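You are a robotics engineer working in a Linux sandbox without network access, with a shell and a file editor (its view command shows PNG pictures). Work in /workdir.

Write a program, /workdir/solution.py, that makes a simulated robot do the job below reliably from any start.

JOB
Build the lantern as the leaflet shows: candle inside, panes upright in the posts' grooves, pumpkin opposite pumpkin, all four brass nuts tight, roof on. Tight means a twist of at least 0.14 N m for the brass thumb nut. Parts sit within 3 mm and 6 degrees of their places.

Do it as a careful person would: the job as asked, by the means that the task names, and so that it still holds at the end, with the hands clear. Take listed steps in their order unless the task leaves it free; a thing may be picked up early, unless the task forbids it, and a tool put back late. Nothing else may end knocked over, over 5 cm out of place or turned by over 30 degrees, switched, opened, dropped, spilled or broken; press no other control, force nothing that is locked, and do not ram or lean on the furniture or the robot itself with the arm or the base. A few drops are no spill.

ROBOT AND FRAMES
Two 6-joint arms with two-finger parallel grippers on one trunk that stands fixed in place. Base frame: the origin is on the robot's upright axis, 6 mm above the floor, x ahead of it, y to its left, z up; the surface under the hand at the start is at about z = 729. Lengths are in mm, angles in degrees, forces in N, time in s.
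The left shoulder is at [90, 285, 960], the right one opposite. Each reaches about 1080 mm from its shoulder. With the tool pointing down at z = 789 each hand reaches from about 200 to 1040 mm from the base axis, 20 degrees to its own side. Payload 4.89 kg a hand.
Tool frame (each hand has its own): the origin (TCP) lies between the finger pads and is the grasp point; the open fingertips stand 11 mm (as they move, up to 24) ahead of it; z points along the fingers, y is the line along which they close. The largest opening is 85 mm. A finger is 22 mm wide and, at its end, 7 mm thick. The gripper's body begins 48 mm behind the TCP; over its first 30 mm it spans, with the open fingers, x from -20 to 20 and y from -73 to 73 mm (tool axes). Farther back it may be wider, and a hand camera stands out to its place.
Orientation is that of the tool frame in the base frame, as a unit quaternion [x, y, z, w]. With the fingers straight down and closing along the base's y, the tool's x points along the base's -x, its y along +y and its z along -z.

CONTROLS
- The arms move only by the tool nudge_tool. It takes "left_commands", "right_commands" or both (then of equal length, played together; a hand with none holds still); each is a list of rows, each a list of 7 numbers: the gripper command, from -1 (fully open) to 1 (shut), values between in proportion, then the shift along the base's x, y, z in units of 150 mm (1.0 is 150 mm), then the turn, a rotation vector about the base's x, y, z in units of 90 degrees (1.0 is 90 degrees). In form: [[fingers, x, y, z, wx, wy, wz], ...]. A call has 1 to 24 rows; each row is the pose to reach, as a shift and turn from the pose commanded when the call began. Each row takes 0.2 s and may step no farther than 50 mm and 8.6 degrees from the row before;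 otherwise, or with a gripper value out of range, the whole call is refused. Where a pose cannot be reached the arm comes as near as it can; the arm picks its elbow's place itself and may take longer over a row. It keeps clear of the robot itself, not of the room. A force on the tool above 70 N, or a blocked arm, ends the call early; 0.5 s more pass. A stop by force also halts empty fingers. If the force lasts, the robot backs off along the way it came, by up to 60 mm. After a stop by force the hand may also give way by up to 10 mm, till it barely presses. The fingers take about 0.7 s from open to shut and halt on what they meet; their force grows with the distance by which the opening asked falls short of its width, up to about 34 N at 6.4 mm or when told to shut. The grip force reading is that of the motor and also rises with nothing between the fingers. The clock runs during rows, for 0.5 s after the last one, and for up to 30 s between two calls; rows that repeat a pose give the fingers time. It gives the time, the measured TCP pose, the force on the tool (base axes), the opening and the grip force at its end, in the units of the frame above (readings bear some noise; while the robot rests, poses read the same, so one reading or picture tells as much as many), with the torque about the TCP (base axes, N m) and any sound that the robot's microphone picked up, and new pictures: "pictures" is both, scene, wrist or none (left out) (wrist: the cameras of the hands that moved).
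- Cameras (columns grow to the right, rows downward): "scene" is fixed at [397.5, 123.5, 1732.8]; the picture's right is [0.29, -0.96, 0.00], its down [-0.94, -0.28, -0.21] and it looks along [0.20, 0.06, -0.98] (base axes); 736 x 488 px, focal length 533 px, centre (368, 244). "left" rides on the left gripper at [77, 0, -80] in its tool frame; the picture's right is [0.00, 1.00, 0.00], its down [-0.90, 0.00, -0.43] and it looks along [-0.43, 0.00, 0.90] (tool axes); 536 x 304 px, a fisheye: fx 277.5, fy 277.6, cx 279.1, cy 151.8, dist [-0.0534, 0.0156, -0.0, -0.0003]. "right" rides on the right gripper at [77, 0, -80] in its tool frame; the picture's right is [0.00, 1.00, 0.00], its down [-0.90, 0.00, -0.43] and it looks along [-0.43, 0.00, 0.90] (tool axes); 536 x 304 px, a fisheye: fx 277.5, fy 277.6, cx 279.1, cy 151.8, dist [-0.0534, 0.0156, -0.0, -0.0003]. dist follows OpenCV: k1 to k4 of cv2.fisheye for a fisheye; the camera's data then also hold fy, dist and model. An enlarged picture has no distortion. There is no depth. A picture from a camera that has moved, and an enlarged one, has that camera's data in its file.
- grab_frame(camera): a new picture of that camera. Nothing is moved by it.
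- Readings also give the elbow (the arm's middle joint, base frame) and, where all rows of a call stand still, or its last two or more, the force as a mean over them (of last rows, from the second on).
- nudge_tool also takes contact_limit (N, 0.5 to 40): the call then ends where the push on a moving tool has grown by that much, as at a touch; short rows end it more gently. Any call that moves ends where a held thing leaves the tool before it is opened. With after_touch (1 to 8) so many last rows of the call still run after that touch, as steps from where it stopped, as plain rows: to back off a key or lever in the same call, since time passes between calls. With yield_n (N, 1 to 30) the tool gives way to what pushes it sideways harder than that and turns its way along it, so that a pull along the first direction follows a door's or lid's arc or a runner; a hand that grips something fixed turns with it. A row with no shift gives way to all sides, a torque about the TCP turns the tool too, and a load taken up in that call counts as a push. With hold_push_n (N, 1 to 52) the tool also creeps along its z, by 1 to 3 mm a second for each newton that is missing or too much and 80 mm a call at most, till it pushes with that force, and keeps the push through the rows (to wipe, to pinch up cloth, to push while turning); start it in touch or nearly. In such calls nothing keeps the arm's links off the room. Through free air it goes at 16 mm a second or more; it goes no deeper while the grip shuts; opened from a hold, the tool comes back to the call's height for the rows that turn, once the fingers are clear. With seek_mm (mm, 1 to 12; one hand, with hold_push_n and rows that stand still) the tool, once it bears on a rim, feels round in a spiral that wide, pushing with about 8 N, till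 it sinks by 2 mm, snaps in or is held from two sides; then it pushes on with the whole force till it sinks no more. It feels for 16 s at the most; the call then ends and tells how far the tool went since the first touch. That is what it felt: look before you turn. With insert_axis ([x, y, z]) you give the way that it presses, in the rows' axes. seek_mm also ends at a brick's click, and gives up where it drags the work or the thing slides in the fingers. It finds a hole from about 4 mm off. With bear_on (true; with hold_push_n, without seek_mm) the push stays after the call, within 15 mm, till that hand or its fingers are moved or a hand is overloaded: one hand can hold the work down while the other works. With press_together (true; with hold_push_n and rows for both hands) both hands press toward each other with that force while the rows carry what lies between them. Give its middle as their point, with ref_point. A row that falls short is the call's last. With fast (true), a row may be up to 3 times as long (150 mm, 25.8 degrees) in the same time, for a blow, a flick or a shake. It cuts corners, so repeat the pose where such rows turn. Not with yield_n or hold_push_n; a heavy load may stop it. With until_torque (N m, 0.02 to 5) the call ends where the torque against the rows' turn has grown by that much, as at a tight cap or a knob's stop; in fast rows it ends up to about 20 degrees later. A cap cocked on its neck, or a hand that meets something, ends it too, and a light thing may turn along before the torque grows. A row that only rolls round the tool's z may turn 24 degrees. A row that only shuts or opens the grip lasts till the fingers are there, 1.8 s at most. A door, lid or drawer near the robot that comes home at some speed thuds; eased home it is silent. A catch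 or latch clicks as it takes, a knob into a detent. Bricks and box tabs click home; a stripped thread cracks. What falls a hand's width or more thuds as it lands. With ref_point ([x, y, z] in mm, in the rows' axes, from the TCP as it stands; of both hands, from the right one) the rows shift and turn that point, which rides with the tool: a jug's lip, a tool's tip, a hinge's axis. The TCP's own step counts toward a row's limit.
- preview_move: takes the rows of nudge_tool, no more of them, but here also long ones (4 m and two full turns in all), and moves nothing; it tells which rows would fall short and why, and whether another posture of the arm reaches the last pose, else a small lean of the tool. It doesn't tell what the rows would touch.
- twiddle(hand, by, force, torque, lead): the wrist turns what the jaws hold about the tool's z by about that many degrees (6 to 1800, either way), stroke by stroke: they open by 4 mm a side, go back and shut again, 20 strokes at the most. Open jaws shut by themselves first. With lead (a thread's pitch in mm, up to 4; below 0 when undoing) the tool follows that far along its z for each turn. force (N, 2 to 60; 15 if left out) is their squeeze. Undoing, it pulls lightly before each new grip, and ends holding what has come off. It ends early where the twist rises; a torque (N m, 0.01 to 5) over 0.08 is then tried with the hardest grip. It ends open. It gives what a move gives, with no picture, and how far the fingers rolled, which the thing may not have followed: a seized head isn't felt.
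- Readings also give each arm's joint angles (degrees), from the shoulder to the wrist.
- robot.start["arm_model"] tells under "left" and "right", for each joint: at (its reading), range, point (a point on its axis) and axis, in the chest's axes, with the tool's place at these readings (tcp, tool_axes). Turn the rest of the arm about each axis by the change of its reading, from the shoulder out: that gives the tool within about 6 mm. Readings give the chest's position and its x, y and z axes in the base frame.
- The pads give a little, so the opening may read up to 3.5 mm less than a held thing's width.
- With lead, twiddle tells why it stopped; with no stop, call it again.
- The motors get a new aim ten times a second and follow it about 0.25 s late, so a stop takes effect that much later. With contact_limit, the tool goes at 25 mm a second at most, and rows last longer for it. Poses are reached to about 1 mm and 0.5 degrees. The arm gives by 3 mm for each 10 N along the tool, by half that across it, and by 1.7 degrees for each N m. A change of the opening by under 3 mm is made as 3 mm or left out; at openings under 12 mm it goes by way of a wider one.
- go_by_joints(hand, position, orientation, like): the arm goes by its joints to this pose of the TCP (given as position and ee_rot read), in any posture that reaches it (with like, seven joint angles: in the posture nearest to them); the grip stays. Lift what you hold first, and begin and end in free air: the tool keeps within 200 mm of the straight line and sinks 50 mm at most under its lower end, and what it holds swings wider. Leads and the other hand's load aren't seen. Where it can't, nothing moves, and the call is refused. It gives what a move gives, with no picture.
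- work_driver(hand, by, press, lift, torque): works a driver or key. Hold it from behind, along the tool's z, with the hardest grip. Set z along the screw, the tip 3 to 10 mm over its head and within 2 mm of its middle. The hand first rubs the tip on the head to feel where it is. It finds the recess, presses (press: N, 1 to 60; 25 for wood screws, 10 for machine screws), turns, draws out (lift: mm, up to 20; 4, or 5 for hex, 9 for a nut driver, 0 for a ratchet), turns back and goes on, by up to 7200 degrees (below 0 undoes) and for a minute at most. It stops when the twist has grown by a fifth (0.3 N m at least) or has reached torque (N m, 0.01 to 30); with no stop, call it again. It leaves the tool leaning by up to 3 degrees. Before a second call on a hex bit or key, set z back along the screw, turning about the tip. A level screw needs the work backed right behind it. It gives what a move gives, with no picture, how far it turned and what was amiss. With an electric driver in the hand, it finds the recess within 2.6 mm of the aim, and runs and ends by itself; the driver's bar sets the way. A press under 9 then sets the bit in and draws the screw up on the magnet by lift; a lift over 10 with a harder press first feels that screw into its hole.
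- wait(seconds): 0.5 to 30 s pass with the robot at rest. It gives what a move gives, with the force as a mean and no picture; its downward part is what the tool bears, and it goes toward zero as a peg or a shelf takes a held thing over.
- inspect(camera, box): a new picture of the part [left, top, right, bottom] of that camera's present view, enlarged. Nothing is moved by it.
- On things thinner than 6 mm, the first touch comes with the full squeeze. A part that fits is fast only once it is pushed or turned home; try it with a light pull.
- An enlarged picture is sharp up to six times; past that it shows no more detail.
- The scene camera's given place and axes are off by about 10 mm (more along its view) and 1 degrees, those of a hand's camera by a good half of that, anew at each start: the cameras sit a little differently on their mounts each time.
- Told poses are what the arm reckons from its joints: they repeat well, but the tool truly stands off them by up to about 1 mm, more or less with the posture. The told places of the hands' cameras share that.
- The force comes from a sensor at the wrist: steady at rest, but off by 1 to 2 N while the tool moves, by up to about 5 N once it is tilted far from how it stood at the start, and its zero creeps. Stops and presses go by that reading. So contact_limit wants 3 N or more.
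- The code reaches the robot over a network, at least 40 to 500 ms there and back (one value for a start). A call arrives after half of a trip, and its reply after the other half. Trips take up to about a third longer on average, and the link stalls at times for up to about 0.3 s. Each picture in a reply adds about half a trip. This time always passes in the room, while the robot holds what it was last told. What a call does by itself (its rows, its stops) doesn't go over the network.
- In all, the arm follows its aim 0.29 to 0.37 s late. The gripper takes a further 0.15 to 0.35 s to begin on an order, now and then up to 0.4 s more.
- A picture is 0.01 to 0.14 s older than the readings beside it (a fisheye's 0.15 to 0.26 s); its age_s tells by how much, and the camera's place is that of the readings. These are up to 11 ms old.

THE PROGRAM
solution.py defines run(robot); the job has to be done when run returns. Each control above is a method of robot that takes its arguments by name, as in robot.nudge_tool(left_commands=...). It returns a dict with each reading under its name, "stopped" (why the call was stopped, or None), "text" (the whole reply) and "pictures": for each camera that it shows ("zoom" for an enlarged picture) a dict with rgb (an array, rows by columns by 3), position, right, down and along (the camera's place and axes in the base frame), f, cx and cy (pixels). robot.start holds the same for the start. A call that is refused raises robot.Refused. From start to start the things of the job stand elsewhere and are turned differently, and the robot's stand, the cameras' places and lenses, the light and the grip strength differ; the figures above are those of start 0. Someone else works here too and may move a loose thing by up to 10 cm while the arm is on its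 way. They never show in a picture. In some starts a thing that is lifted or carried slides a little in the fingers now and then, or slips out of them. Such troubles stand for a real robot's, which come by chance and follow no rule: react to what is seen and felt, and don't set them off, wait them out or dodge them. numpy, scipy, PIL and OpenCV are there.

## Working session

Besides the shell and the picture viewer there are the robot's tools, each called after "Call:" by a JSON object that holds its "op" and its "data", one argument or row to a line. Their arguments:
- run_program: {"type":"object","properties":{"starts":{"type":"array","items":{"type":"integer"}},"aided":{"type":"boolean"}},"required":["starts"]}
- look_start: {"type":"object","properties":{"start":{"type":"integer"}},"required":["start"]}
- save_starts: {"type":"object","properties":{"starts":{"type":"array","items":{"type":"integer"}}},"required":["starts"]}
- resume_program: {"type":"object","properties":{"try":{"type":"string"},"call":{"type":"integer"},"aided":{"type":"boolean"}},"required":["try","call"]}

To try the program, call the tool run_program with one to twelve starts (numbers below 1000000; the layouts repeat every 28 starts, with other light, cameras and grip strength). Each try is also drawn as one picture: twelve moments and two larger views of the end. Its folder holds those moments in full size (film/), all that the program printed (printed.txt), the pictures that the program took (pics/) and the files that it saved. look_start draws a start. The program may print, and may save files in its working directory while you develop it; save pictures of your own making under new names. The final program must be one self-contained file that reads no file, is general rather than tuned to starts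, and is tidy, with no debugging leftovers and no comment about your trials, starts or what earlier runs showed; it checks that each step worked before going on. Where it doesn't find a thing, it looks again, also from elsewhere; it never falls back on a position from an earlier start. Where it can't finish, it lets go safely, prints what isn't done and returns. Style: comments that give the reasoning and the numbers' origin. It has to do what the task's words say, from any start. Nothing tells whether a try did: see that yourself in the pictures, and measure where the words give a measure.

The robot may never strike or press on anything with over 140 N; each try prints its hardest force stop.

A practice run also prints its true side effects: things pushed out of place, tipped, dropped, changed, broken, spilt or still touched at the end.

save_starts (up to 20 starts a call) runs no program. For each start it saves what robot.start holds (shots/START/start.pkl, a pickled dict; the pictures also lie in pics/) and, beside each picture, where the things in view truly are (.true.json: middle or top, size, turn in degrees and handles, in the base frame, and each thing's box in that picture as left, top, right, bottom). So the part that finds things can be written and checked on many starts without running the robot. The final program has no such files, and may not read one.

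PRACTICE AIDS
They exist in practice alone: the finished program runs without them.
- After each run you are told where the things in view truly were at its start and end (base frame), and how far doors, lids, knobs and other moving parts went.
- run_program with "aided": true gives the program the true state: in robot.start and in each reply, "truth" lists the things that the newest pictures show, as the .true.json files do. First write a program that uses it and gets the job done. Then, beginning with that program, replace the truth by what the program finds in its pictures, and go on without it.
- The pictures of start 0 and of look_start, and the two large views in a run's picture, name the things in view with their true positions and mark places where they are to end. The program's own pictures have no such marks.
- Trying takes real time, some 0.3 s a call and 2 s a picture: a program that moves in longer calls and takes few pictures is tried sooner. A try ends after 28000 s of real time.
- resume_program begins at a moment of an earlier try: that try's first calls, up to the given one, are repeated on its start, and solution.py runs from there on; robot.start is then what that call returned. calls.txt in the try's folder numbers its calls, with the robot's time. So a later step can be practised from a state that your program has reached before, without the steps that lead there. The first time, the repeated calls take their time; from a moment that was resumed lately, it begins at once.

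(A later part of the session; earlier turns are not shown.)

```bash
cd /workdir && cat src/20_view.py src/25_fit.py
```

```text
# ---------------------------------------------------------------- pictures

# Ranges of hue, saturation and brightness, with the grey table taken as white.
COLOURS = {
    "walnut": ((8, 30), (0.15, 0.62), (0.2, 1.0)),
    "pine": ((29, 43), (0.22, 0.68), (0.35, 2.0)),
    "orange": ((10, 30), (0.6, 1.0), (0.3, 2.0)),
    "green": ((62, 110), (0.36, 0.9), (0.15, 1.1)),
    "brass": ((38, 54), (0.5, 1.0), (0.35, 2.0)),
    "cream": ((28, 65), (0.065, 0.28), (0.7, 2.0)),
    "amber": ((25, 52), (0.3, 1.0), (0.3, 2.0)),
    "grey": ((0, 360), (0.0, 0.12), (0.55, 1.3)),
    "black": ((0, 360), (0.0, 0.22), (0.05, 0.58)),
}
EDGE_DIRECTIONS = 12


def fisheye_pixels(lens, local):
    """OpenCV's fisheye model, for points in the camera's frame."""
    off_axis = np.maximum(np.hypot(local[..., 0], local[..., 1]), 1e-9)
    angle = np.minimum(np.arctan2(off_axis, local[..., 2]), 1.6)
    bent = angle * (1 + sum(k * angle ** (2 * i + 2) for i, k in enumerate(lens["dist"])))
    return local[..., :2] * (bent / off_axis)[..., None] * [lens["f"], lens["fy"]] + [lens["cx"], lens["cy"]]


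def told_camera(picture):
    place = np.eye(4)
    place[:3, :3] = Rotation.from_matrix(np.c_[picture["right"], picture["down"], picture["along"]]).as_matrix()
    place[:3, 3] = picture["position"]
    return place


def sample(image, pixels):
    pixels = np.asarray(pixels, np.float32)
    return cv2.remap(image, pixels[..., 0], pixels[..., 1], cv2.INTER_LINEAR, borderMode=cv2.BORDER_REPLICATE)


class View:
    """One picture of a hand's camera, wide or enlarged."""

    def __init__(self, picture, hand):
        self.picture, self.hand = picture, hand
        self.told = told_camera(picture)
        self.opening, self.load, self.grip = round(hand.width), hand.load, hand.grip

    @property
    def camera(self):
        return self.told @ self.hand.mount_error

    @property
    def tool(self):
        return self.told @ inv(self.hand.mount)

    @property
    def gripper(self):
        return Thing(gripper_shape(self.opening), self.tool)

    @property
    def held(self):
        return [Thing(self.load, self.tool @ self.grip)] if self.load else []

    def pixels(self, points, camera=None):
        local = apply(inv(self.camera if camera is None else camera), points)
        if "dist" in self.picture:
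            return fisheye_pixels(self.picture, local)
        centre = [self.picture["cx"], self.picture["cy"]]
        return local[..., :2] / np.maximum(local[..., 2:], 1.0) * self.picture["f"] + centre

    def inside(self, pixels, margin=4):
        rows, columns = self.picture["rgb"].shape[:2]
        return np.all((pixels >= margin) & (pixels < [columns - margin, rows - margin]), axis=-1)

    def scale(self, point):
        """Pixels per mm at that point."""
        return self.picture["f"] / norm(point - self.camera[:3, 3])

    def hsv(self):
        """Colours relative to the table's grey, which takes out the camera's cast and gain."""
        rgb = self.picture["rgb"].astype(np.float32)
        some = rgb[::4, ::4].reshape(-1, 3)
        red, green, blue = some.T
        grey = ((some.min(axis=1) > 90) & (np.ptp(some, axis=1) < 0.27 * some.max(axis=1))
                & (2 * green - red - blue < 0.12 * green))  # not the green table next door
        white = np.median(some[grey], axis=0) if grey.any() else some.mean(axis=0)
        return cv2.cvtColor(cv2.GaussianBlur(rgb / white, (0, 0), 0.8), cv2.COLOR_RGB2HSV)

    def surroundings(self):
        """The usual brightness round each pixel, over about 20 degrees of the view."""
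        levels = (100 * self.hsv[..., 2]).clip(0, 255).astype(np.uint8)
        return cv2.medianBlur(levels, min(int(self.picture["f"] / 6), 127) * 2 + 1) / 100

    def coloured(self, colour):
        low, high = np.transpose(COLOURS[colour])
        mask = np.all((self.hsv >= low) & (self.hsv <= high), axis=2)
        if colour == "cream":  # in bright light it loses its hue, but outshines the table round it
            mask |= (self.hsv[..., 1] < 0.2) & (self.hsv[..., 2] > 1.1 * np.maximum(self.surroundings, 1.0))
        return mask.astype(np.float32)

    def unblocked(self):
        """1 where the picture shows the room, 0 on the fingers, their load and the black border."""
        mask = (self.picture["rgb"].max(axis=2) > 6).astype(np.float32)
        for thing in (self.gripper, *self.held):
            for solid in thing.shape.solids[:7]:  # the rest of the hand is behind the camera
                outline = self.pixels(apply(thing.place, solid.corners)).clip(-2000, 2000)
                cv2.fillConvexPoly(mask, cv2.convexHull(outline.astype(np.int32)), 0.0)
        return cv2.erode(mask, np.ones((15, 15)))

    def lab(self):
        lab = cv2.cvtColor(self.picture["rgb"].astype(np.float32) / 255, cv2.COLOR_RGB2Lab)
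        return cv2.GaussianBlur(lab, (0, 0), 0.9)

    def grain(self):
        """The slope that noise alone gives; most of any picture is plain surface."""
        return max(0.12, float(np.median(norm(self.lab[::3, 2:] - self.lab[::3, :-2], axis=2))) / 2)

    def edge_maps(self):
        """For each direction, from 0 to 1, how clearly an edge runs across it."""
        down, right = np.gradient(self.lab, axis=(0, 1))
        xx, xy, yy = (cv2.blur((a * b).sum(axis=2), (3, 3))
                      for a, b in ((right, right), (right, down), (down, down)))
        slope = np.sqrt(np.maximum(xx + yy, 1e-9))
        clear = np.maximum(slope - 2 * self.grain, 0)
        clear /= clear + 1.5
        maps = []
        for angle in np.arange(EDGE_DIRECTIONS) * 2 * np.pi / EDGE_DIRECTIONS:
            agreement = ((xx - yy) * np.cos(angle) + 2 * xy * np.sin(angle)) / slope ** 2
            maps.append((clear * np.maximum(agreement, 0) ** 3).astype(np.float32))
        return maps

    def visible_edges(self, thing, blockers=()):
        """The thing's edge points and tangents (in its own frame) that this picture shows."""
        eye = self.camera[:3, 3]
        points, tangents = thing.shape.edges(apply(inv(thing.place), eye))
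        placed = apply(thing.place, points)
        shown = self.inside(self.pixels(placed))
        for blocker in (thing, self.gripper, *blockers):
            shown &= ~blocker.hides(placed, eye)
        return points[shown], tangents[shown]

    def outline(self, place, points, tangents):
        """Pixels of edge points, and the edges' normals there."""
        pixels = self.pixels(apply(place, points))
        along = self.pixels(apply(place, points + 0.1 * tangents)) - pixels
        return pixels, along[:, ::-1] * [-1, 1] / (norm(along, axis=1, keepdims=True) + 1e-9)

    def nearest_edges(self, pixels, normals, reach):
        """Offsets along the normals to the likeliest edge within reach, and trust from 0 to 1."""
        offsets = np.arange(-reach - 2, reach + 3)
        across = pixels[:, None] + offsets[:, None] * normals[:, None]
        along = (normals[:, ::-1] * [-1, 1])[:, None]
        profile = sum(sample(self.lab, across + shift * along) for shift in (-2, 0, 2)) / 3
        slope = norm(profile[:, 2:] - profile[:, :-2], axis=2) / 2
        before, at, after = slope[:, :-2], slope[:, 1:-1], slope[:, 2:]
        peaks = at * ((at >= before) & (at > after))
        best = (np.sqrt(peaks) * np.exp(-0.7 * (offsets[2:-2] / reach) ** 2)).argmax(axis=1)
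        index = np.arange(len(pixels)), best
        bend = np.minimum(before[index] - 2 * at[index] + after[index], -1e-6)
        found = best - reach + np.clip(0.5 * (before[index] - after[index]) / bend, -0.5, 0.5)
        return found, np.clip((peaks[index] - 2 * self.grain) / 1.5, 0, 1)


# ---------------------------------------------------------------- measuring

# How far a thing may be from where it is expected: x, y, z, then turns about them.
ON_TABLE = (8, 8, 0.5, 0.05, 0.05, 10)
IN_FINGERS = (3, 0.3, 3, 0.3, 5, 0.3)
MOUNT_DOUBT = (6, 6, 10, 0.6, 0.6, 0.6)  # a hand's camera on its mount


def fit(view, thing, doubt, blockers=(), frame=None):
    """Moves a thing till its edges lie on those in the picture.

    doubt holds the standard deviations of its place, in the axes of frame (else upright
    axes at its middle). Gives the share of the edges that were met, and the new place.
    """
    points, tangents = view.visible_edges(thing, blockers)
    if len(points) < 10:
        return 0.0, thing.place
    frame = pose(*thing.middle) if frame is None else frame
    in_frame, stiffness, state = inv(frame) @ thing.place, np.power(doubt, -2.0), np.zeros(6)

    def place(at):
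        return frame @ twist(at) @ in_frame

    for reach in (7, 5, 3, 3):  # pixels
        pixels, normals = view.outline(place(state), points, tangents)
        offsets, trust = view.nearest_edges(pixels, normals, reach)
        nudged = np.array([view.pixels(apply(place(state + 0.01 * step), points)) for step in np.eye(6)])
        slopes = ((nudged - pixels) * normals).sum(axis=2).T / 0.01
        change = np.zeros(6)
        for tolerance in np.geomspace(reach / 2, reach / 6, 6):
            # Neighbouring points share their errors, hence the weight of only a half each.
            weights = 0.5 * trust / (1 + ((offsets - slopes @ change) / tolerance) ** 2)
            change = np.linalg.solve(slopes.T * weights @ slopes + np.diag(stiffness),
                                     slopes.T * weights @ offsets - state * stiffness)
        state += change
    met = (trust > 0.1) * np.exp(-((offsets - slopes @ change) / 1.5) ** 2)
    return float(met.mean()), place(state)


def search(view, thing, span, turns, blockers=(), frame=None, count=5):
    """Likely places of a thing that may have slid by span along the x and y of frame
    (else of the table) and turned about its z by one of turns. Best first."""
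    frame = pose(*thing.middle) if frame is None else frame
    scale = view.scale(thing.middle)
    step = max(4 / scale, span / 16)
    blur = np.ones((int(step * scale) // 2 * 2 + 1,) * 2)  # no edge may fall between two steps
    maps = np.array([cv2.blur(cv2.dilate(layer, blur), (3, 3)) for layer in view.edge_maps])
    maps[:, [0, -1]] = maps[:, :, [0, -1]] = 0
    line = np.arange(-round(span / step), round(span / step) + 1) * step
    shifts = np.array(list(itertools.product(line, line, [0.0])))
    found = []
    for angle in turns:
        place = frame @ turn(z=angle) @ inv(frame) @ thing.place
        points, tangents = view.visible_edges(Thing(thing.shape, place), blockers)
        if len(points) < 10:
            continue
        pixels, normals = view.outline(place, points, tangents)
        direction = np.round(np.arctan2(normals[:, 1], normals[:, 0]) / np.pi * EDGE_DIRECTIONS).astype(int)
        drift = [view.pixels(apply(place, points) + frame[:3, axis]) - pixels for axis in (0, 1)]
        moved = (pixels + 0.5 + np.tensordot(shifts[:, :2], drift, 1)).astype(int)
        moved = moved.clip(0, np.array(maps.shape[:0:-1]) - 1)
        scores = maps[direction % EDGE_DIRECTIONS, moved[..., 1], moved[..., 0]].mean(axis=1)
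        found.append((scores.max(), pose(*frame[:3, :3] @ shifts[scores.argmax()]) @ place))
    places = []
    for _, place in sorted(found, key=lambda entry: -entry[0]):
        if all(abs(apply(place - other, thing.shape.corners)).max() > 2.5 for other in places):
            places.append(place)
    return places[:count]


def recognise(view, thing, span, turns, doubt, blockers=(), frame=None, alike=True):
    """The best fit among the likely places of a thing."""
    def best(places):
        return max((fit(view, Thing(thing.shape, place), doubt, blockers, frame) for place in places),
                   key=lambda entry: entry[0])

    _, place = best([thing.place, *search(view, thing, span, turns, blockers, frame)])
    return best([place] + [place @ lookalike for lookalike in thing.shape.lookalikes if alike])


def solve_mount(views, places, shape):
    """The camera's error on its mount and the place of a level thing, such that the places
    that the views gave for that thing, each by itself, agree."""
    points = shape.corners[::max(1, len(shape.corners) // 16)]
    seen = [view.pixels(apply(place, points)) for view, place in zip(views, places)]
    start = pose(*places[0][:3, 3], yaw_of(places[0]))

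    def misfit(state):
        placed = apply(start @ pose(*state[6:]), points)
        offsets = [(view.pixels(placed, view.told @ twist(state[:6])) - pixels) / view.scale(placed[0])
                   for view, pixels in zip(views, seen)]
        return np.r_[np.ravel(offsets) / 0.5, state[:6] / MOUNT_DOUBT]

    state = optimize.least_squares(misfit, np.zeros(10), loss="soft_l1").x
    return twist(state[:6]), start @ pose(*state[6:])


def all_turns(shape, period=None):
    """Turns in steps that move the shape's rim by about 1 mm."""
    period = shape.period if period is None else period
    step = np.clip(np.degrees(1.2 / norm(shape.corners[:, :2], axis=1).max()), 1.5, 5)
    return np.arange(-period / 2, period / 2, step) if period else [0.0]


def colour_share(view, thing, blockers=()):
    """How much of the thing's visible surface has the colour that it should have."""
    eye, points = view.camera[:3, 3], thing.skin
    pixels = view.pixels(thing.middle + 0.93 * (points - thing.middle))
    shown = view.inside(pixels)
    for blocker in (thing, view.gripper, *blockers):
        shown &= ~blocker.hides(points, eye)
    return float(sample(view.coloured(thing.shape.colour), pixels[None, shown]).mean()) if shown.any() else 0.0


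class TableMap:
    """What several wide pictures agree on, as maps of the table seen from above."""

    CELL = 4.0

    def __init__(self, views, table):
        self.views, self.table, self.layers = views, table, {}
        eyes = np.array([view.camera[:2, 3] for view in views])
        self.corner = eyes.min(axis=0) - [200, 450]  # as far as the fisheye sees well
        size = ((eyes.max(axis=0) + 450 - self.corner) / self.CELL).astype(int)
        self.grid = self.corner + self.CELL * np.moveaxis(np.indices(size), 0, -1)

    def agreement(self, images, height):
        """The weighted mean of one image per view, on a level at that height."""
        points = np.dstack([self.grid, np.full(self.grid.shape[:2], self.table + height)])
        votes, total = 0.0, 0.02
        for view, image in zip(self.views, images):
            pixels = view.pixels(points)
            nearness = (300 / norm(points - view.camera[:3, 3], axis=2)).clip(0, 1) ** 3
            weight = nearness * view.inside(pixels) * sample(view.unblocked, pixels)
            votes, total = votes + weight * sample(image, pixels), total + weight
        return (votes / total).astype(np.float32)

    def layer(self, colour, height):
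        if (colour, height) not in self.layers:
            self.layers[colour, height] = self.agreement([view.coloured(colour) for view in self.views], height)
        return self.layers[colour, height]

    def match(self, thing, colour, height):
        """For each cell, how well that colour fills the thing's section at that height, and only that."""
        half = int(norm(thing.corners[:, :2], axis=1).max() / self.CELL) + 6
        cells = self.CELL * (np.moveaxis(np.indices((2 * half + 1,) * 2), 0, -1) - half)
        within = thing.distance(np.dstack([cells, np.full(cells.shape[:2], height)])) < 0.5
        outside = ndimage.distance_transform_edt(~within) * self.CELL
        around = (outside > 7) & (outside < 18)
        return cv2.filter2D(self.layer(colour, height), -1, within / within.sum() - around / around.sum())

    def candidates(self, shape, rest, sections):
        """Where the shape, resting that way, explains the (colour, height) sections: (score, place)."""
        yaws = np.arange(0, 180, 7.5)
        scores = [np.mean([self.match(Thing(shape, pose(yaw=yaw) @ rest), *section) for section in sections], axis=0)
                  for yaw in yaws]
        best, which = np.max(scores, axis=0), np.argmax(scores, axis=0)
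        peaks = np.argwhere((best == ndimage.maximum_filter(best, 13)) & (best > 0.15))
        return [(float(best[i, j]), pose(*self.grid[i, j], self.table, yaws[which[i, j]]) @ rest) for i, j in peaks]

    def bare_spots(self):
        """Points of the table, 20 mm apart, each with its distance from what is not bare table."""
        room = ndimage.distance_transform_edt(self.layer("grey", 0) > 0.5) * self.CELL
        return zip(self.grid[::5, ::5].reshape(-1, 2), room[::5, ::5].ravel())
```

```bash
cd /workdir && cat src/30_arm.py src/35_kit.py
```

```text
# ---------------------------------------------------------------- arms

FINGERS_DOWN = turn(y=180)
WIDE_OPEN = 85.0
ROW_MM, ROW_DEGREES, MAX_ROWS = 45.0, 7.4, 24  # a call then turns by less than half a turn


def tool_pose(position, yaw, lean=(0, 0, 0)):
    """Fingers down, turned by yaw (0: camera toward the robot), then leant over."""
    return twist([*position, *lean]) @ pose(yaw=yaw) @ FINGERS_DOWN


class Hand:
    """One arm with its gripper and camera."""

    # Link lengths as robot.start["arm_model"] gives them: upper arm, forearm, sideways
    # offset of the wrist, first to second wrist joint, wrist to TCP.
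    UPPER, FORE, OFFSET, WRIST, TOOL = 425.0, 392.0, 134.0, 100.0, 242.0

    def __init__(self, robot, side):
        self.robot, self.side = robot, side
        self.reading = start = robot.start
        first_joint = np.array(start["arm_model"][side]["point"][0])
        self.shoulder = start["chest position"] + first_joint @ np.array(start["chest axes"])
        self.home = self.aim = self.tool
        self.opening = min(self.width, WIDE_OPEN)
        self.lens = start["pictures"][side]
        self.first_mount = inv(self.tool) @ told_camera(self.lens)
        self.mount_samples = [np.zeros(6)]
        self.mount = self.first_mount  # the camera in the tool frame, as told
        self.mount_error = np.eye(4)   # where it truly sits, seen from there
        self.calibrated = False
        self.load = None               # the shape in the fingers
        self.grip = None               # its place in the tool frame
        self.grip_seen = None          # the same, as a picture alone gave it

    # -- readings

    @property
    def tool(self):
        place = pose(*self.reading[self.side + "_position"])
        place[:3, :3] = Rotation.from_quat(self.reading[self.side + "_ee_rot"]).as_matrix()
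        return place

    @property
    def width(self):
        return self.reading[self.side + "_width"]

    @property
    def force(self):
        return np.array(self.reading.get(self.side + "_mean force", self.reading[self.side + "_ft_force"]))

    @property
    def torque(self):
        return np.array(self.reading[self.side + "_ft_torque"])

    # -- reach

    def heading(self, wrist):
        """Direction of the arm's plane, which passes beside the wrist."""
        x, y = (wrist - self.shoulder)[:2]
        aside = np.arcsin(min(1.0, self.OFFSET / np.hypot(x, y)))
        return np.degrees(np.arctan2(y, x) + np.sign(self.shoulder[1]) * aside)

    def posture(self, place):
        """The three wrist joints' centres from the forearm out, and the roll joint's angle."""
        along = place[:3, 2]
        third = place[:3, 3] - self.TOOL * along
        across = pose(yaw=self.heading(third))[:3, 1]
        axis = np.cross(along, across)
        axis /= max(norm(axis), 1e-6)
        second = third - self.WRIST * axis
        first = second + np.sign(self.shoulder[1]) * self.OFFSET * across
        roll = np.arctan2(np.cross(axis, place[:3, 0]) @ along, -axis @ place[:3, 0])
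        return (first, second, third), np.degrees(roll)

    def reaches(self, place, spare=15.0):
        """The elbow must stay bent but not folded (164 degrees), the roll under its 175."""
        joints, roll = self.posture(place)
        return 170 < norm(joints[0] - self.shoulder) < self.UPPER + self.FORE - spare and abs(roll) < 165

    def coordinates(self, place):
        """Position, yaw and lean, with the yaw counted the way that the roll joint can go."""
        axis = np.cross(-UP, place[:3, 2])
        lean = axis / max(norm(axis), 1e-9) * np.degrees(np.arctan2(norm(axis), -place[2, 2]))
        yaw = yaw_of(turn(*-lean) @ place @ inv(FINGERS_DOWN))
        heading = self.heading(place[:3, 3] - self.TOOL * place[:3, 2])
        return np.r_[place[:3, 3], heading + wrap(yaw - heading), lean]

    # -- moving

    def path(self, start, end, step=ROW_MM, step_degrees=ROW_DEGREES):
        first, last = self.coordinates(start), self.coordinates(end)
        change = last - first
        rows = max(1, int(np.ceil(max(norm(change[:3]) / step, norm(change[3:]) / step_degrees) - 1e-6)))
        stations = (first + change * row / rows for row in range(1, rows + 1))
        return [tool_pose(at[:3], at[3], at[4:]) for at in stations]

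    def play(self, places, **options):
        """Runs through these poses, one a row. Gives the reason if it was stopped."""
        for first in range(0, len(places), MAX_ROWS):
            batch = places[first:first + MAX_ROWS]
            fingers = 1 - 2 * self.opening / WIDE_OPEN
            rows = [np.r_[fingers, (place[:3, 3] - self.aim[:3, 3]) / 150,
                          untwist(place @ inv(self.aim))[3:] / 90].tolist() for place in batch]
            self.reading = self.robot.nudge_tool(**{self.side + "_commands": rows}, **options)
            self.aim = batch[-1]
            off = untwist(inv(self.aim) @ self.tool)
            if self.reading["stopped"] or norm(off[:3]) > 8 or norm(off[3:]) > 4:
                self.aim = self.tool
                return self.reading["stopped"] or "the arm fell short"
        return None

    def go(self, *places, step=ROW_MM, step_degrees=ROW_DEGREES, rest=0):
        """Moves through free air; rest rows at the end let the arm come to a stand."""
        rows = []
        for start, end in zip((self.aim, *places), places):
            rows += self.path(start, end, step, step_degrees)
        stopped = self.play(rows + rest * [places[-1]])
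        if stopped:
            raise Setback(f"the {self.side} hand did not arrive: {stopped}")

    def settle(self, target, point):
        """Brings a point of the tool onto its aim. The arm lands up to 1 mm and half a degree
        off, but reads where it is, and small moves keep the same offset."""
        self.go(target, rest=1)
        for share in (1.0, 0.6, 0.6):
            miss, askew = apply(self.tool - target, point), untwist(inv(target) @ self.tool)[3:]
            if norm(miss[:2]) < 0.3 and norm(askew) < 0.2:
                break
            self.aim = self.aim @ twist(share * untwist(inv(self.aim) @ self.tool))
            self.go(target, rest=1)

    def set_fingers(self, opening):
        self.opening = opening
        self.play(3 * [self.aim])  # the gripper may begin up to 0.75 s late

    # -- looking

    def view(self, picture):
        # Both readings are rounded; their mean relation is good to a few hundredths.
        self.mount_samples.append(untwist(inv(self.tool @ self.first_mount) @ told_camera(picture)))
        self.mount = self.first_mount @ twist(np.median(self.mount_samples, axis=0))
        return View(picture, self)

    def wide_view(self):
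        return self.view(self.robot.grab_frame(camera=self.side)["pictures"][self.side])

    def close_view(self, points, margin=8.0):
        """An enlarged picture of these points, with a margin in mm round them."""
        local = apply(inv(self.tool @ self.mount @ self.mount_error), points)
        pixels = fisheye_pixels(self.lens, local)
        scale = self.lens["f"] / norm(local, axis=1).mean()
        # At least 80 mm across: any closer, the bevels on the edges show as edges of their own.
        extra = max(margin * scale, (80 * scale - np.ptp(pixels, axis=0).max()) / 2)
        size = np.array(self.lens["rgb"].shape[1::-1])
        low = np.clip(pixels.min(axis=0) - extra, 0, size - 40)
        high = np.clip(pixels.max(axis=0) + extra, low + 40, size)
        box = [int(side) for side in (*low, *high)]
        return self.view(self.robot.inspect(camera=self.side, box=box)["pictures"]["zoom"])


# ---------------------------------------------------------------- the kit

class Handling:
    """How a part is gripped and where it may catch on its way in.

    width is what the jaws read on it, tips the height of the fingertips over its foot, yaws
    the ways that the hand may face, catches the heights over its seat at which it meets an edge.
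    """

    def __init__(self, width, tips, yaws, catches, aside=0.0):
        self.width, self.catches = width, catches
        self.opening = width + 11.0
        self.grasps = [tool_pose((0, aside, tips + fingertip(width)), yaw) for yaw in yaws]
        if aside:
            self.grasps = [quarter @ grasp for quarter in QUARTERS for grasp in self.grasps]


PANE_HANDLING = Handling(PANE_THICKNESS, 56.0, (0, 180), (POST_TOP - DECK,))
HANDLING = {
    CANDLE: Handling(38.0, 16.0, range(0, 360, 15), (RING_TOP - DECK,)),
    POST: Handling(20.0, 58.0, range(0, 360, 90), (ROD_TOP - SOCKET_FLOOR, DECK - SOCKET_FLOOR)),
    PUMPKIN: PANE_HANDLING,
    LEAF: PANE_HANDLING,
    # The frame is wider than the jaws open, so one finger goes into its window.
    FRAME: Handling(29.5, 1.8, (0, 180), (ROD_TOP - POST_TOP,), aside=(FRAME_WIDTH + FRAME_WINDOW) / 4),
    NUT: Handling(19.6, 3.5, range(0, 360, 45), (ROD_TOP - FRAME_TOP,)),
    ROOF: Handling(17.0, 24.5, range(0, 360, 15), (SPIGOT,)),
}

# The leaflet's steps, each with its parts' seats on the base.
STEPS = {
    CANDLE: [pose(z=DECK)],
    POST: [quarter @ pose(*RODS[2], SOCKET_FLOOR) for quarter in QUARTERS],
    PUMPKIN: [quarter @ pose(0, RODS[2, 1], DECK) for quarter in QUARTERS[0::2]],
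    LEAF: [quarter @ pose(0, RODS[2, 1], DECK) for quarter in QUARTERS[1::2]],
    FRAME: [pose(z=POST_TOP)],
    NUT: [quarter @ pose(*RODS[2], FRAME_TOP) for quarter in QUARTERS],
    ROOF: [pose(z=FRAME_TOP - SPIGOT)],
}

# How things rest before they are used, and the colours of their sections at some heights.
RESTS = {
    BASE: [(pose(), [("walnut", 15)])],
    RACK: [(pose(), [("pine", 18)])],
    CANDLE: [(pose(), [("cream", 36), ("amber", 51)])],
    POST: [(pose(), [("pine", 45), ("pine", 80)])],
    PUMPKIN: [(pose(z=RACK_FLOOR), [("orange", 82)])],
    LEAF: [(pose(z=RACK_FLOOR), [("green", 82)])],
    FRAME: [(pose(), [("walnut", 7)])],
    NUT: [(pose(), [("brass", 10)])],
    ROOF: [(pose(), [("black", 7.5)])],
}

PITCH = 0.8         # M5
THREAD_START = 5.0  # a nut drops over the rod's tip and meets the thread this far over its seat
TIGHT = 0.14        # N m, as the job asks


def equivalents(shape, place):
    return [place @ turn(z=angle) for angle in range(0, 360, shape.period or 15)]


def clearance(place, opening, things):
    """The least distance between the hand at that place and these things."""
    near = [thing.skin for thing in things if norm((thing.middle - place[:3, 3])[:2]) < 220]
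    return Thing(gripper_shape(round(opening)), place).distance(np.vstack(near)).min() if near else np.inf
```

```bash
cd /workdir && sed -n 1,330p src/40_job.py
```

```text
# ---------------------------------------------------------------- the job

# Heights over the table.
SWEEP = 285.0   # the TCP for wide pictures; the leaflet leans back out of its way
LOOK = 220.0    # the TCP for a first close picture
CRUISE = 180.0  # the TCP of an empty hand: its tips clear the finished lantern
CARRY = 155.0   # the foot of a carried part: 20 over the nuts
SWEEP_ROWS = (430.0, 590.0, 750.0)  # each picture shows some 300 mm of the table's depth

TOUCH = 4.0  # N; the force reads up to 2 N off while the arm moves
# Sideways offsets at which a part that caught is tried again; the fits have 0.5 mm of play a side.
PROBES = np.vstack([polygon(0.55, 4), [0, 0], polygon(1.0, 8), polygon(1.7, 12)])


class Job:
    def __init__(self, robot):
        self.robot = robot
        self.left, self.right = Hand(robot, "left"), Hand(robot, "right")
        self.hand = self.right
        self.table = 735.0   # the stated height, till the camera has measured it
        self.chart = None    # the last sweep
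        self.loose = []      # what it suggests is on the table, likeliest first
        self.lantern = None  # the base with all that is built on it
        self.built = []      # (shape, seat)
        self.open_seats = {shape: list(seats) for shape, seats in STEPS.items()}

    # -- getting about

    def over(self, place, height):
        return raised(place, self.table + height - place[2, 3])

    def travel(self, place, rest=1):
        """Up, across and down."""
        hand = self.hand
        height = max(CRUISE, hand.aim[2, 3] - self.table, place[2, 3] - self.table)
        hand.go(self.over(hand.aim, height), self.over(place, height), place, step=30 if hand.load else ROW_MM, rest=rest)

    def park(self):
        """Out to the hand's own side, where the other arm can pass."""
        aside = 30 if self.hand is self.left else -180
        self.travel(self.over(tool_pose(self.hand.shoulder + [300, aside, 0], 0), SWEEP + 80), rest=0)

    def use(self, hand):
        if hand is not self.hand:
            self.park()
            self.hand = hand

    def hand_for(self, point):
        for hand in (self.left, self.right):
            if hand.reaches(self.over(tool_pose(point, 0), LOOK)):
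                return hand
        return None

    def around(self, thing):
        return [other for other in (*self.loose, self.lantern)
                if other is not thing and other and norm(other.middle - thing.middle) < 250]

    def blockers(self, thing):
        """What may hide a part of it; a false hint in its very place must not."""
        return [other for other in self.around(thing)
                if other.distance(thing.middle) > 0 and thing.distance(other.middle) > 0]

    # -- finding things

    def sweep(self, attempt=0):
        """Wide pictures from a grid between the places where the hands started; later attempts shift it."""
        hand, views = self.hand, []
        columns = np.linspace(self.left.home[1, 3], self.right.home[1, 3] - 60, 4 + attempt % 2)
        for x in np.array(SWEEP_ROWS) - (0, 110, 50)[attempt % 3]:
            for y in columns:
                station = self.over(tool_pose((x, y, 0), 0), SWEEP)
                while not hand.reaches(station, spare=30):
                    station[:2, 3] += 0.02 * (hand.shoulder[:2] + [450, 0] - station[:2, 3])
                self.travel(station, rest=2)
                views.append(hand.wide_view())
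            columns = columns[::-1]
        self.chart = TableMap(views, self.table)

    def hints(self, shape):
        """Places where the last sweep shows the shape's colours, likeliest first."""
        found = []
        for rest, sections in RESTS[shape]:
            for score, place in self.chart.candidates(shape, rest, sections):
                thing = Thing(shape, place)
                if self.lantern and shape is not BASE:
                    offset = apply(inv(self.lantern.place), thing.middle)[:2]
                    if abs(offset).max() < 62:
                        continue
                    score -= max(0, norm(offset) - 400) / 1000  # another kit lies on the next table
                if self.hand_for(thing.middle):
                    found.append((score, thing))
        return [thing for _, thing in sorted(found, key=lambda entry: -entry[0])]

    def take_stock(self):
        self.loose = self.hints(RACK)[:2]
        for shape, seats in self.open_seats.items():
            self.loose += self.hints(shape)[:len(seats) - (self.hand.load is shape)]

    def look_at(self, thing, margin):
        """A close picture, from no farther out than the sweep went: a hint may be the leaflet's print."""
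        x, y, _ = thing.middle
        self.travel(self.over(tool_pose((min(x - 40, SWEEP_ROWS[-1]), y, 0), 0), SWEEP if self.hand.load else LOOK))
        return self.hand.close_view(thing.corners, margin)

    def find_lantern(self):
        shape = self.lantern.shape if self.lantern else BASE
        doubt = ON_TABLE if self.hand.calibrated else (8, 8, 15, 1, 1, 5)
        for attempt in range(3):
            self.sweep(attempt)
            for hint in self.hints(BASE)[:4]:
                if self.hand_for(hint.middle) is not self.hand:
                    continue
                thing = Thing(shape, hint.place)
                view = self.look_at(thing, 30)
                heights = (0,) if self.hand.calibrated else (-14, 0, 14)
                quality, thing.place = max((recognise(view, Thing(shape, raised(hint.place, height)), 28, all_turns(shape), doubt, view.held)
                                            for height in heights), key=lambda entry: entry[0])
                self.note("lantern?", quality, untwist(thing.place))
                if quality > 0.55:
                    self.lantern = thing
                    return
        raise Setback("the lantern's base is not to be seen")

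    def calibrate(self, thing):
        """Finds how the camera sits on the hand, from pictures of one thing taken from all round.

        Turning the hand tells the camera's sideways place, leaning it the camera's height, and
        changing the distance and stepping aside tell its direction.
        """
        hand, views, places = self.hand, [], []
        stations = [(280, 0, 0, 0), (250, -70, 0, 0), (300, -130, 0, 0), (330, -60, 25, 0), (300, 0, 0, 120),
                    (420, 0, 0, 0), (300, 0, -15, 0), (330, 0, 30, 0), (300, 0, 0, -120), (330, 60, 25, 0),
                    (300, 130, 0, 0), (250, 70, 0, 0), (220, 0, 0, 0)]
        for distance, yaw, lean, aside in stations:
            tool = turn(z=yaw) @ turn(y=-lean) @ FINGERS_DOWN
            tool[:3, 3] = thing.place[:3, 3] + BASE.middle - apply(tool @ hand.mount, [-aside, 0, distance])
            # Small parts may lie beside the leaflet, where the camera must not swing outward.
            if not hand.reaches(tool) or (abs(yaw) > 90 and thing is not self.lantern):
                continue
            hand.go(tool, rest=2)
            view = hand.close_view(thing.corners, 20)
            quality, place = recognise(view, thing, 20, [0], (8, 8, 15, 1, 1, 0.5))
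            if quality > 0.5:
                views.append(view)
                places.append(place)
                thing.place = place
        if len(views) < 6:
            raise Setback(f"the {thing.shape.name} was lost from sight while the camera was calibrated")
        hand.mount_error, thing.place = solve_mount(views, places, thing.shape)
        hand.calibrated = True
        self.note("calibrated", len(views), untwist(hand.mount_error), untwist(thing.place))

    def prepare(self):
        self.use(self.left)
        self.find_lantern()
        self.calibrate(self.lantern)
        self.table = self.lantern.place[2, 3]
        self.chart = TableMap(self.chart.views, self.table)
        self.take_stock()

    def confirm(self, thing):
        """Looks closely whether a hint is that part, and measures it."""
        self.use(self.hand_for(thing.middle) or self.hand)
        span, doubt = (14, ON_TABLE) if self.hand.calibrated else (26, (8, 8, 15, 1, 1, 5))
        view, blockers = self.look_at(thing, span + 6), self.blockers(thing)
        quality, place = recognise(view, thing, span, all_turns(thing.shape), doubt, blockers)
        share = colour_share(view, Thing(thing.shape, place), blockers)
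        self.note(thing.shape.name + "?", quality, share, untwist(place))
        if quality < 0.55 or share < 0.35:
            return False
        thing.place = place
        if not self.hand.calibrated:
            self.calibrate(thing)
        return True

    def find(self, shape):
        def elbow_room(thing):  # one close neighbour leaves a way to grip it, two may not
            return min(70, sorted([norm(other.middle - thing.middle) for other in self.around(thing)] + [70, 70])[1])

        for attempt in range(4):
            known = sorted((thing for thing in self.loose if thing.shape is shape), key=elbow_room, reverse=True)
            if attempt == 0:
                hints = known[:1]  # if that one is gone, others may have moved too
            else:
                hints = known + self.hints(shape)[len(known):len(known) + 2 * attempt]
            for thing in hints:
                confirmed = self.confirm(thing)
                self.loose = [thing] * confirmed + [other for other in self.loose if other is not thing]
                if confirmed:
                    return thing
            if attempt < 3:
                self.use(self.left)
                self.sweep(attempt)
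                self.take_stock()
        raise Setback(f"no {shape.name} is to be seen")

    def measure_lantern(self):
        """It stands loose on the table, and gives way to every part that goes in."""
        view = self.hand.close_view(self.lantern.corners)
        blockers, doubt = self.blockers(self.lantern) + view.held, (4, 4, 0.02, 0.005, 0.005, 3)
        for span, turns in ((4, [0]), (20, np.arange(-21, 22, 1.5))):
            quality, place = recognise(view, self.lantern, span, turns, doubt, blockers)
            self.note("  lantern", quality, untwist(inv(self.lantern.place) @ place)[[0, 1, 5]])
            if quality > 0.5:
                self.lantern.place = place
                return view
        return None

    # -- handling parts

    def awkwardness(self, place, opening, obstacles):
        """What speaks against a pose of the hand: a camera turned toward the leaflet, little room."""
        if not (self.hand.reaches(place) and self.hand.reaches(self.over(place, LOOK), spare=5)):
            return np.inf
        return (self.hand.coordinates(place)[3] / 90) ** 2 + max(0, 12 - clearance(place, opening, obstacles)) ** 2 / 8

    def choose_grasp(self, thing, targets):
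        """The least awkward grasp that brings the thing to one of the targets, and that target's number."""
        handling = HANDLING[thing.shape]
        obstacles = [other for other in (*self.loose, self.lantern) if other is not thing]
        picks = sorted(((self.awkwardness(thing.place @ grasp, handling.opening, self.blockers(thing)), grasp)
                        for grasp in handling.grasps), key=lambda option: option[0])
        options = [(cost + self.awkwardness(target @ grasp, handling.opening, obstacles), grasp, number)
                   for cost, grasp in picks[:4] for number, target in enumerate(targets)]
        cost, grasp, number = min(options, key=lambda option: option[0])
        self.note("  cost", cost)
        return (grasp, number) if np.isfinite(cost) else (None, None)

    def pick(self, thing, grasp):
        hand, shape = self.hand, thing.shape
        handling, blockers = HANDLING[shape], self.blockers(thing)
        hand.opening = handling.opening
        self.travel(self.over(thing.place @ grasp, thing.corners[:, 2].max() - self.table + 35))
        # Someone may have moved it meanwhile; from here it is also measured best.
        quality, place = recognise(hand.close_view(thing.corners), thing, 3, [0], ON_TABLE, blockers)
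        change, thing.place = untwist(inv(thing.place) @ place), place
        self.note("  again", quality, change)
        if quality < 0.5 or (shape.period and norm(change[3:]) > 10):
            raise Setback(f"the {shape.name} is not as it was seen")
        if not shape.period:
            thing.place = place @ turn(z=-change[5])
        if hand.play(hand.path(hand.aim, raised(thing.place @ grasp, 3), step=10), contact_limit=TOUCH):
            raise Setback(f"the fingers touched something on their way to the {shape.name}")
        hand.settle(thing.place @ grasp, np.zeros(3))
        hand.set_fingers(0)
        if abs(hand.width - handling.width) > 2.5:
            raise Setback(f"the jaws read {hand.width} mm, which is not the {shape.name}")
        # While it stands on the table its height is known, so one picture gives the rest.
        view = hand.close_view(thing.corners)
        quality, thing.place = recognise(view, thing, 2, [0], (2, 2, 0.3, 0.3, 0.3, 2), blockers, alike=False)
        hand.load, hand.grip = shape, inv(view.tool) @ thing.place
        hand.grip_seen = inv(view.tool) @ fit(view, thing, IN_FINGERS, blockers, view.tool)[1]
        self.note("  gripped", quality, hand.width, untwist(hand.grip @ grasp))
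        self.loose.remove(thing)
        hand.go(raised(hand.aim, 25), step=8)
        hand.go(raised(hand.aim, self.table + CARRY - 25 - thing.corners[:, 2].min()), step=25)

    def measure_load(self):
        """Checks that the part is still held, and how; tells whether it has slid."""
        hand, shape = self.hand, self.hand.load
        if hand.width < HANDLING[shape].width - 3:
            raise Setback(f"the {shape.name} has slipped out")
        view = hand.close_view(apply(hand.tool @ hand.grip, shape.corners), 12)
        before = Thing(shape, view.tool @ hand.grip_seen)
        quality, place = fit(view, before, IN_FINGERS, frame=view.tool)
        # Between the pads it can only slide along them, and turn about the line that they close on.
        pads = view.tool @ pose(z=12) @ turn(x=90)
        other = recognise(view, before, 10, np.arange(-15, 15.1, 1.5), (3, 3, 0.3, 0.3, 0.3, 5), frame=pads, alike=False)
        if other[0] > quality + 0.05:
            quality, place = other
        points = view.visible_edges(before)[0]
        moved = norm(view.pixels(apply(place, points)) - view.pixels(apply(before.place, points)), axis=1).mean()
        self.note("  load", quality, moved, untwist(inv(view.tool) @ place @ inv(hand.grip_seen)), hand.width)
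        if quality < 0.4:
            raise Setback(f"the {shape.name} has turned in the fingers")
        if moved < 0.3 * view.scale(before.middle):
            return False
        hand.grip, hand.grip_seen = inv(view.tool) @ place @ inv(hand.grip_seen) @ hand.grip, inv(view.tool) @ place
        return True

    def carry(self, target):
        self.travel(self.over(target, CARRY) @ inv(self.hand.grip))

    def lower(self, target, catches):
        """Feels the held part straight down onto the target. Where it catches on an edge, it is
        lifted and tried a little to the side; sliding it would drag the lantern along."""
        hand, middle, offset, probes = self.hand, np.zeros(2), np.zeros(2), list(PROBES)

        def tool_at(height):
            return pose(*offset, height) @ target @ inv(hand.grip)

        start, lowest = max(catches, default=3) + 4, np.inf
        hand.go(tool_at(start + 6), step=15, rest=1)
        self.measure_load()
        while probes:
            hand.settle(tool_at(start), hand.grip[:3, 3])
            heights = [start]
            while heights[-1] > -4:  # a stop takes 0.3 s, so it goes at 5 mm/s near every edge
                gap = min(heights[-1] - edge for edge in (*catches, 0) if heights[-1] - edge > -4)
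                heights.append(heights[-1] - np.clip(gap - 4, 1, 25))
            touched = hand.play([tool_at(height) for height in heights[1:]], contact_limit=TOUCH)
            height = (hand.tool @ hand.grip - target)[2, 3]
            self.note("  lowered", offset, untwist(inv(target) @ hand.tool @ hand.grip), bool(touched))
            if hand.width < HANDLING[hand.load].width - 3:
                return  # it has slid out, perhaps home; the next picture tells
            if height < 1.7:
                return
            if height < lowest - 5:  # it has passed an edge, so this offset was about right
                middle, probes, lowest = offset, list(PROBES), height
            start = height + 2.5
            hand.go(tool_at(start))
            offset = middle + probes.pop(0)
        raise Setback(f"the {hand.load.name} catches {height:.0f} mm over its seat")

    def let_go(self):
        hand = self.hand
        hand.set_fingers(min(WIDE_OPEN, hand.width + 11) if hand.opening == 0 else hand.opening)
        hand.load = None
        hand.go(self.over(hand.aim, max(CRUISE + 20, hand.aim[2, 3] - self.table)), step=20)
        hand.opening = WIDE_OPEN

    def free_spot(self, thing):
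        """A bare place near the thing that both this hand and the left one reach."""
        radius = norm(thing.shape.corners[:, :2], axis=1).max()
        others = [other for other in (*self.loose, self.lantern) if other is not thing]
        taken = np.vstack([other.skin[::5, :2] for other in others])
        spots = []
        for spot, room in self.chart.bare_spots():
            above = self.over(tool_pose((*spot, 0), 0), LOOK)
            if (room > radius and taken[:, 0].min() < spot[0] < self.lantern.middle[0] + 30
```

```bash
cd /workdir && sed -n 331,800p src/40_job.py; cat dev/hooks.py dev/build.sh dev/rec.py tmp/full.py dev/show.py
```

```text
                    and norm(spot - self.lantern.middle[:2]) < 350
                    and self.left.reaches(above, spare=60) and self.hand.reaches(above, spare=60)):
                room = min(room, norm(taken - spot, axis=1).min(), radius + 70)
                spots.append((room - 0.05 * norm(spot - thing.middle[:2]), *spot))
        if not spots:
            raise Setback(f"there is no room to set the {thing.shape.name} down")
        return max(spots)[1:]

    def bring_near(self, thing):
        """The right hand sets a part down within the left one's reach."""
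        spot = self.free_spot(thing)
        targets = [pose(*spot, self.table, yaw_of(thing.place) + change) for change in (0, -30, 30)]
        grasp, number = self.choose_grasp(thing, targets)
        if grasp is None:
            raise Setback(f"the {thing.shape.name} is out of reach")
        self.pick(thing, grasp)
        self.set_down(targets[number])

    def set_down(self, target):
        self.carry(target)
        self.lower(target, ())
        self.loose.insert(0, Thing(self.hand.load, target))
        self.let_go()

    # -- building

    def opening_for(self, shape, seat, view):
        """Where a part has to go in: panes follow their two posts, the roof the frame."""
        guide = POST if shape in PANES else FRAME if shape is ROOF else None
        parts = [Thing(built, self.lantern.place @ place) for built, place in self.built]
        target, ends, shifts = self.lantern.place @ seat, [], []
        for part in parts:
            if part.shape is guide and norm((part.middle - target[:3, 3])[:2]) < 50:
                blockers = [other for other in parts if other is not part] + view.held + [Thing(BASE, self.lantern.place)]
                quality, place = fit(view, part, (0.5, 0.5, 0.05, 0.4, 0.4, 1.5), blockers)
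                shifts.append(apply(place - part.place, 2 * guide.middle)[:2].clip(-1, 1) * (quality > 0.5))
        self.note("  guides", *shifts)
        return pose(*np.mean(shifts, axis=0)) @ target if shifts else target

    def insert(self, seat):
        hand, shape = self.hand, self.hand.load
        for attempt in range(3):
            # From 70 mm farther on, the camera sees the lantern clear of a wide part.
            above = self.lantern.place @ seat
            beyond = -70 * (above @ inv(hand.grip))[:3, 0] * (shape in (FRAME, ROOF)) * 0
            self.carry(pose(*beyond) @ above)
            self.measure_load()
            view = self.measure_lantern()
            if view:
                break
            self.find_lantern()
            self.take_stock()
        else:
            raise Setback("the lantern is not where it was seen")
        target, catches = self.opening_for(shape, seat, view), HANDLING[shape].catches
        if shape is NUT:
            self.lower(raised(target, THREAD_START), [catch - THREAD_START for catch in catches])
            self.screw_down()
        else:
            self.lower(target, catches)
        self.let_go()

    def screw_down(self):
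        """Runs the held nut down its rod and tightens it.

        The lantern would turn along before the nut is tight, so the hand presses it onto the
        table for the last turns.
        """
        hand = self.hand
        nut = hand.tool @ hand.grip
        # A quarter turn about the nut's own axis catches the thread, however it sits in the fingers.
        hand.go(*[pose(*nut[:3, 3], -angle) @ pose(*-nut[:3, 3]) @ hand.aim for angle in (20, 40, 60)])
        hand.load = None
        x, y, seat = *nut[:2, 3], self.table + FRAME_TOP + HANDLING[NUT].grasps[0][2, 3] + 1
        gap, heading = nut[2, 3] - self.table - FRAME_TOP - PITCH / 6, hand.heading(nut[:3, 3])

        def tool_at(roll, press=0.0):
            return tool_pose((x, y, seat + gap - press), heading + roll)

        def regrip(roll):
            hand.set_fingers(HANDLING[NUT].opening)
            hand.go(tool_at(hand.coordinates(hand.aim)[3] - heading))
            hand.go(tool_at(roll), step_degrees=23)
            hand.set_fingers(0)

        seated = False
        while not seated:
            if gap < -2:
                raise Setback("the nut turns without getting tight")
            regrip(157.5)
            for roll in (0, -157.5):
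                gap -= PITCH * 157.5 / 360
                press = 1.5 * (gap < 2)
                rows = [raised(row, tool_at(roll, press)[2, 3] - row[2, 3]) for row in hand.path(hand.aim, tool_at(roll))]
                seated = hand.play(rows, until_torque=0.05)
                if seated:
                    break
        self.note("  seated", gap, hand.torque[2], hand.force)
        regrip(60)
        slack, best = hand.torque[2], 0
        for roll in range(60, -60, -6):
            hand.go(tool_at(roll, 2.5), rest=1)
            best = max(best, hand.torque[2] - slack)
            self.note("    twist", roll, hand.torque[2] - slack, hand.force, hand.width)
            if best > 1.5 * TIGHT:
                break
        if best < 1.2 * TIGHT:
            raise Setback(f"the nut takes only {best:.2f} N m")

    def check(self, shape, seat):
        """Looks whether the part sits where it should."""
        self.look_at(self.lantern, 10)
        part = Thing(shape, self.lantern.place @ seat)
        self.loose.append(part)
        self.measure_lantern()
        self.loose.remove(part)
        part.place = self.lantern.place @ seat
        view = self.hand.close_view(part.corners)
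        turns = all_turns(shape) if shape is NUT else [0]
        quality, place = recognise(view, part, 3, turns, (0.7, 0.7, 3, 1, 1, 3), [self.lantern])
        self.note("  sits", quality, untwist(inv(part.place) @ place), self.hand.reading["clock"])
        return inv(self.lantern.place) @ place

    def add_part(self, shape):
        thing, seats = self.find(shape), self.open_seats[shape]
        ways = [(number, way) for number, seat in enumerate(seats) for way in equivalents(shape, seat)]
        grasp, choice = None, None
        if self.hand is self.left:
            grasp, choice = self.choose_grasp(thing, [self.lantern.place @ way for _, way in ways])
        if grasp is None:
            self.bring_near(thing)
            return
        number, seat = ways[choice]
        self.pick(thing, grasp)
        self.insert(seat)
        found = self.check(shape, seat)
        if shape is NUT:
            seat = pose(*seat[:3, 3], yaw_of(found))
        del seats[number]
        self.built.append((shape, seat))
        self.lantern.shape = Shape("lantern")
        for part in ((BASE, pose()), *self.built):
            self.lantern.shape.include(*part)

    def recover(self):
        hand = self.hand
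        if hand.load and hand.width > HANDLING[hand.load].width - 3:
            raise RuntimeError("holding")
        self.let_go()

    def build(self):
        if not self.left.calibrated:
            self.prepare()
        for shape, seats in self.open_seats.items():
            setbacks = 0
            while seats:
                self.checkpoint()
                try:
                    self.add_part(shape)
                except Setback as setback:
                    print(f"{shape.name}: {setback}")
                    setbacks += 1
                    self.recover()
                    if setbacks > 1:
                        raise
        self.park()



np.set_printoptions(precision=2,suppress=True,linewidth=200,formatter={'float':lambda x:f'{x:.2f}'})
SHAPES={s.name:s for s in (BASE,POST,PUMPKIN,LEAF,CANDLE,FRAME,ROOF,NUT,RACK)}
import builtins as _b
_notes=open('notes.txt','w'); _short=[]
def _note(self,*a):
    _b.print(self.robot.n,*[f'{x:.2f}' if isinstance(x,(float,np.floating)) else x for x in a],file=_notes,flush=True)
Job.note=_note
def print(*a):
    _b.print('!!',*a,file=_notes,flush=True); _b.print(*[str(x)[:150] for x in a])
def _checkpoint(job):
    st=dict(table=job.table,loose=[(t.shape.name,t.place) for t in job.loose],lantern=job.lantern.place,built=[(s.name,p) for s,p in job.built],
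        seats={s.name:v for s,v in job.open_seats.items()},hand=job.hand.side,
        hands={h.side:{k:v for k,v in h.__dict__.items() if k not in('robot','load')} for h in(job.left,job.right)},
        views=[(dict(v.picture,rgb=cv2.imencode('.png',v.picture['rgb'])[1]),v.hand.side) for v in job.chart.views] if getattr(job,'_saved',None) is not job.chart else job._savedn)
    if isinstance(st['views'],list): job._saved,job._savedn=job.chart,job.robot.n
    for h in st['hands'].values(): h.pop('lens'); h['reading']={k:v for k,v in h['reading'].items() if k!='pictures'}
    with open('states.pkl','ab') as f: _pickle.dump((job.robot.n,st),f)
    job.note('checkpoint')
Job.checkpoint=_checkpoint
def resumed_job(robot,run,call):
    """a Job as it was at that checkpoint of an earlier try"""
    robot.start=_pickle.load(open(f'/workdir/runs/{run}/log.pkl','rb'))[3]
    for p in robot.start['pictures'].values(): p['rgb']=cv2.imdecode(p['rgb'],1)
    job=Job(Rec(robot)); S={}
    with open(f'/workdir/runs/{run}/states.pkl','rb') as f:
        while f.peek(1): n,s=_pickle.load(f); S[n]=s
    st=S[call]; job.table=st['table']; job.loose=[Thing(SHAPES[n],p) for n,p in st['loose']]; job.built=[(SHAPES[n],p) for n,p in st['built']]
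    job.lantern=Thing(Shape('lantern'),st['lantern'])
    for part in ((BASE,pose()),*job.built): job.lantern.shape.include(*part)
    job.open_seats={SHAPES[n]:v for n,v in st['seats'].items()}; job.hand=getattr(job,st['hand'])
    for side,d in st['hands'].items(): getattr(job,side).__dict__.update(d)
    V=st['views'] if isinstance(st['views'],list) else S[st['views']]['views']
    V=[View(dict(p,rgb=cv2.imdecode(p['rgb'],1)),getattr(job,side)) for p,side in V]
    for v in V: v.opening=85
    job.chart=TableMap(V,job.table)
    return job
_recognise=recognise
def recognise(view,thing,*a,**k):
    q,p=_recognise(view,thing,*a,**k)
    with open('fits.pkl','ab') as f: _pickle.dump((view.hand.robot.n,thing.shape.name,thing.place,p,q,view.hand.mount_error),f)
    return q,p
#!/bin/bash
# usage: build.sh [extra files]  -> solution.py ; lib.py is the plain library
cd /workdir; cat src/*.py > dev/lib.py; cat src/*.py "$@" > solution.py; python3 -m py_compile solution.py

import pickle as _pickle, sys as _sys
class Rec:
    """dev only: records each call and reply"""
    def __init__(s,robot,keep_rgb=False):
        s._r=robot; s.start=robot.start; s.Refused=robot.Refused; s._f=open('log.pkl','wb'); s.n=0; s.keep=keep_rgb; s.tag=None
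        s._dump('start',{},robot.start)
    def _dump(s,name,kw,r):
        import cv2
        r=dict(r); pics={}
        for c,p in (r.get('pictures') or {}).items():
            p=dict(p); p['rgb']=cv2.imencode('.png',p['rgb'])[1]; pics[c]=p
        r['pictures']=pics
        _pickle.dump((s.n,name,kw,r,s.tag),s._f); s._f.flush()
    def __getattr__(s,name):
        fn=getattr(s._r,name)
        def call(**kw):
            r=fn(**kw); s.n+=1; s.last=r; s._dump(name,kw,r); return r
        return call
def run(robot):
    try: Job(Rec(robot)).build()
    except Setback as e: print('GAVE UP',e)
"""show.py run start scale cols calls... : pictures with the logged fits"""
import sys,os; sys.path.insert(0,'/workdir/dev')
from util import *
SH={s.name:s for s in (BASE,POST,PUMPKIN,LEAF,CANDLE,FRAME,ROOF,NUT,RACK)}; SH['lantern']=BASE
def fits(run,start):
    fn=glob.glob(f'/workdir/runs/{int(run):03d}_start{start}/fits.pkl'); out=[]
    if fn:
        with open(fn[0],'rb') as f:
            while f.peek(1): out.append(pickle.load(f))
    return out
if __name__=='__main__':
    run,start,scale,cols=sys.argv[1:5]; V={v.n:v for v in logviews(run,start)}; F={f[0]:f for f in fits(run,start)}; ims=[]
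    for a in sys.argv[5:]:
        n=abs(int(a)); v=V[n]; im=v.picture['rgb'][...,::-1].copy()
        if n in F and int(a)>0:
            _,name,before,place,q,err=F[n]; v.hand.mount_error=err; im=draw(v,[Thing(SH[name],place)])
        cv2.putText(im,str(n),(5,25),0,.8,(0,0,255),2); ims.append(im)
    cv2.imwrite('/workdir/tmp/m1.png',montage(ims,int(cols),float(scale)))
```

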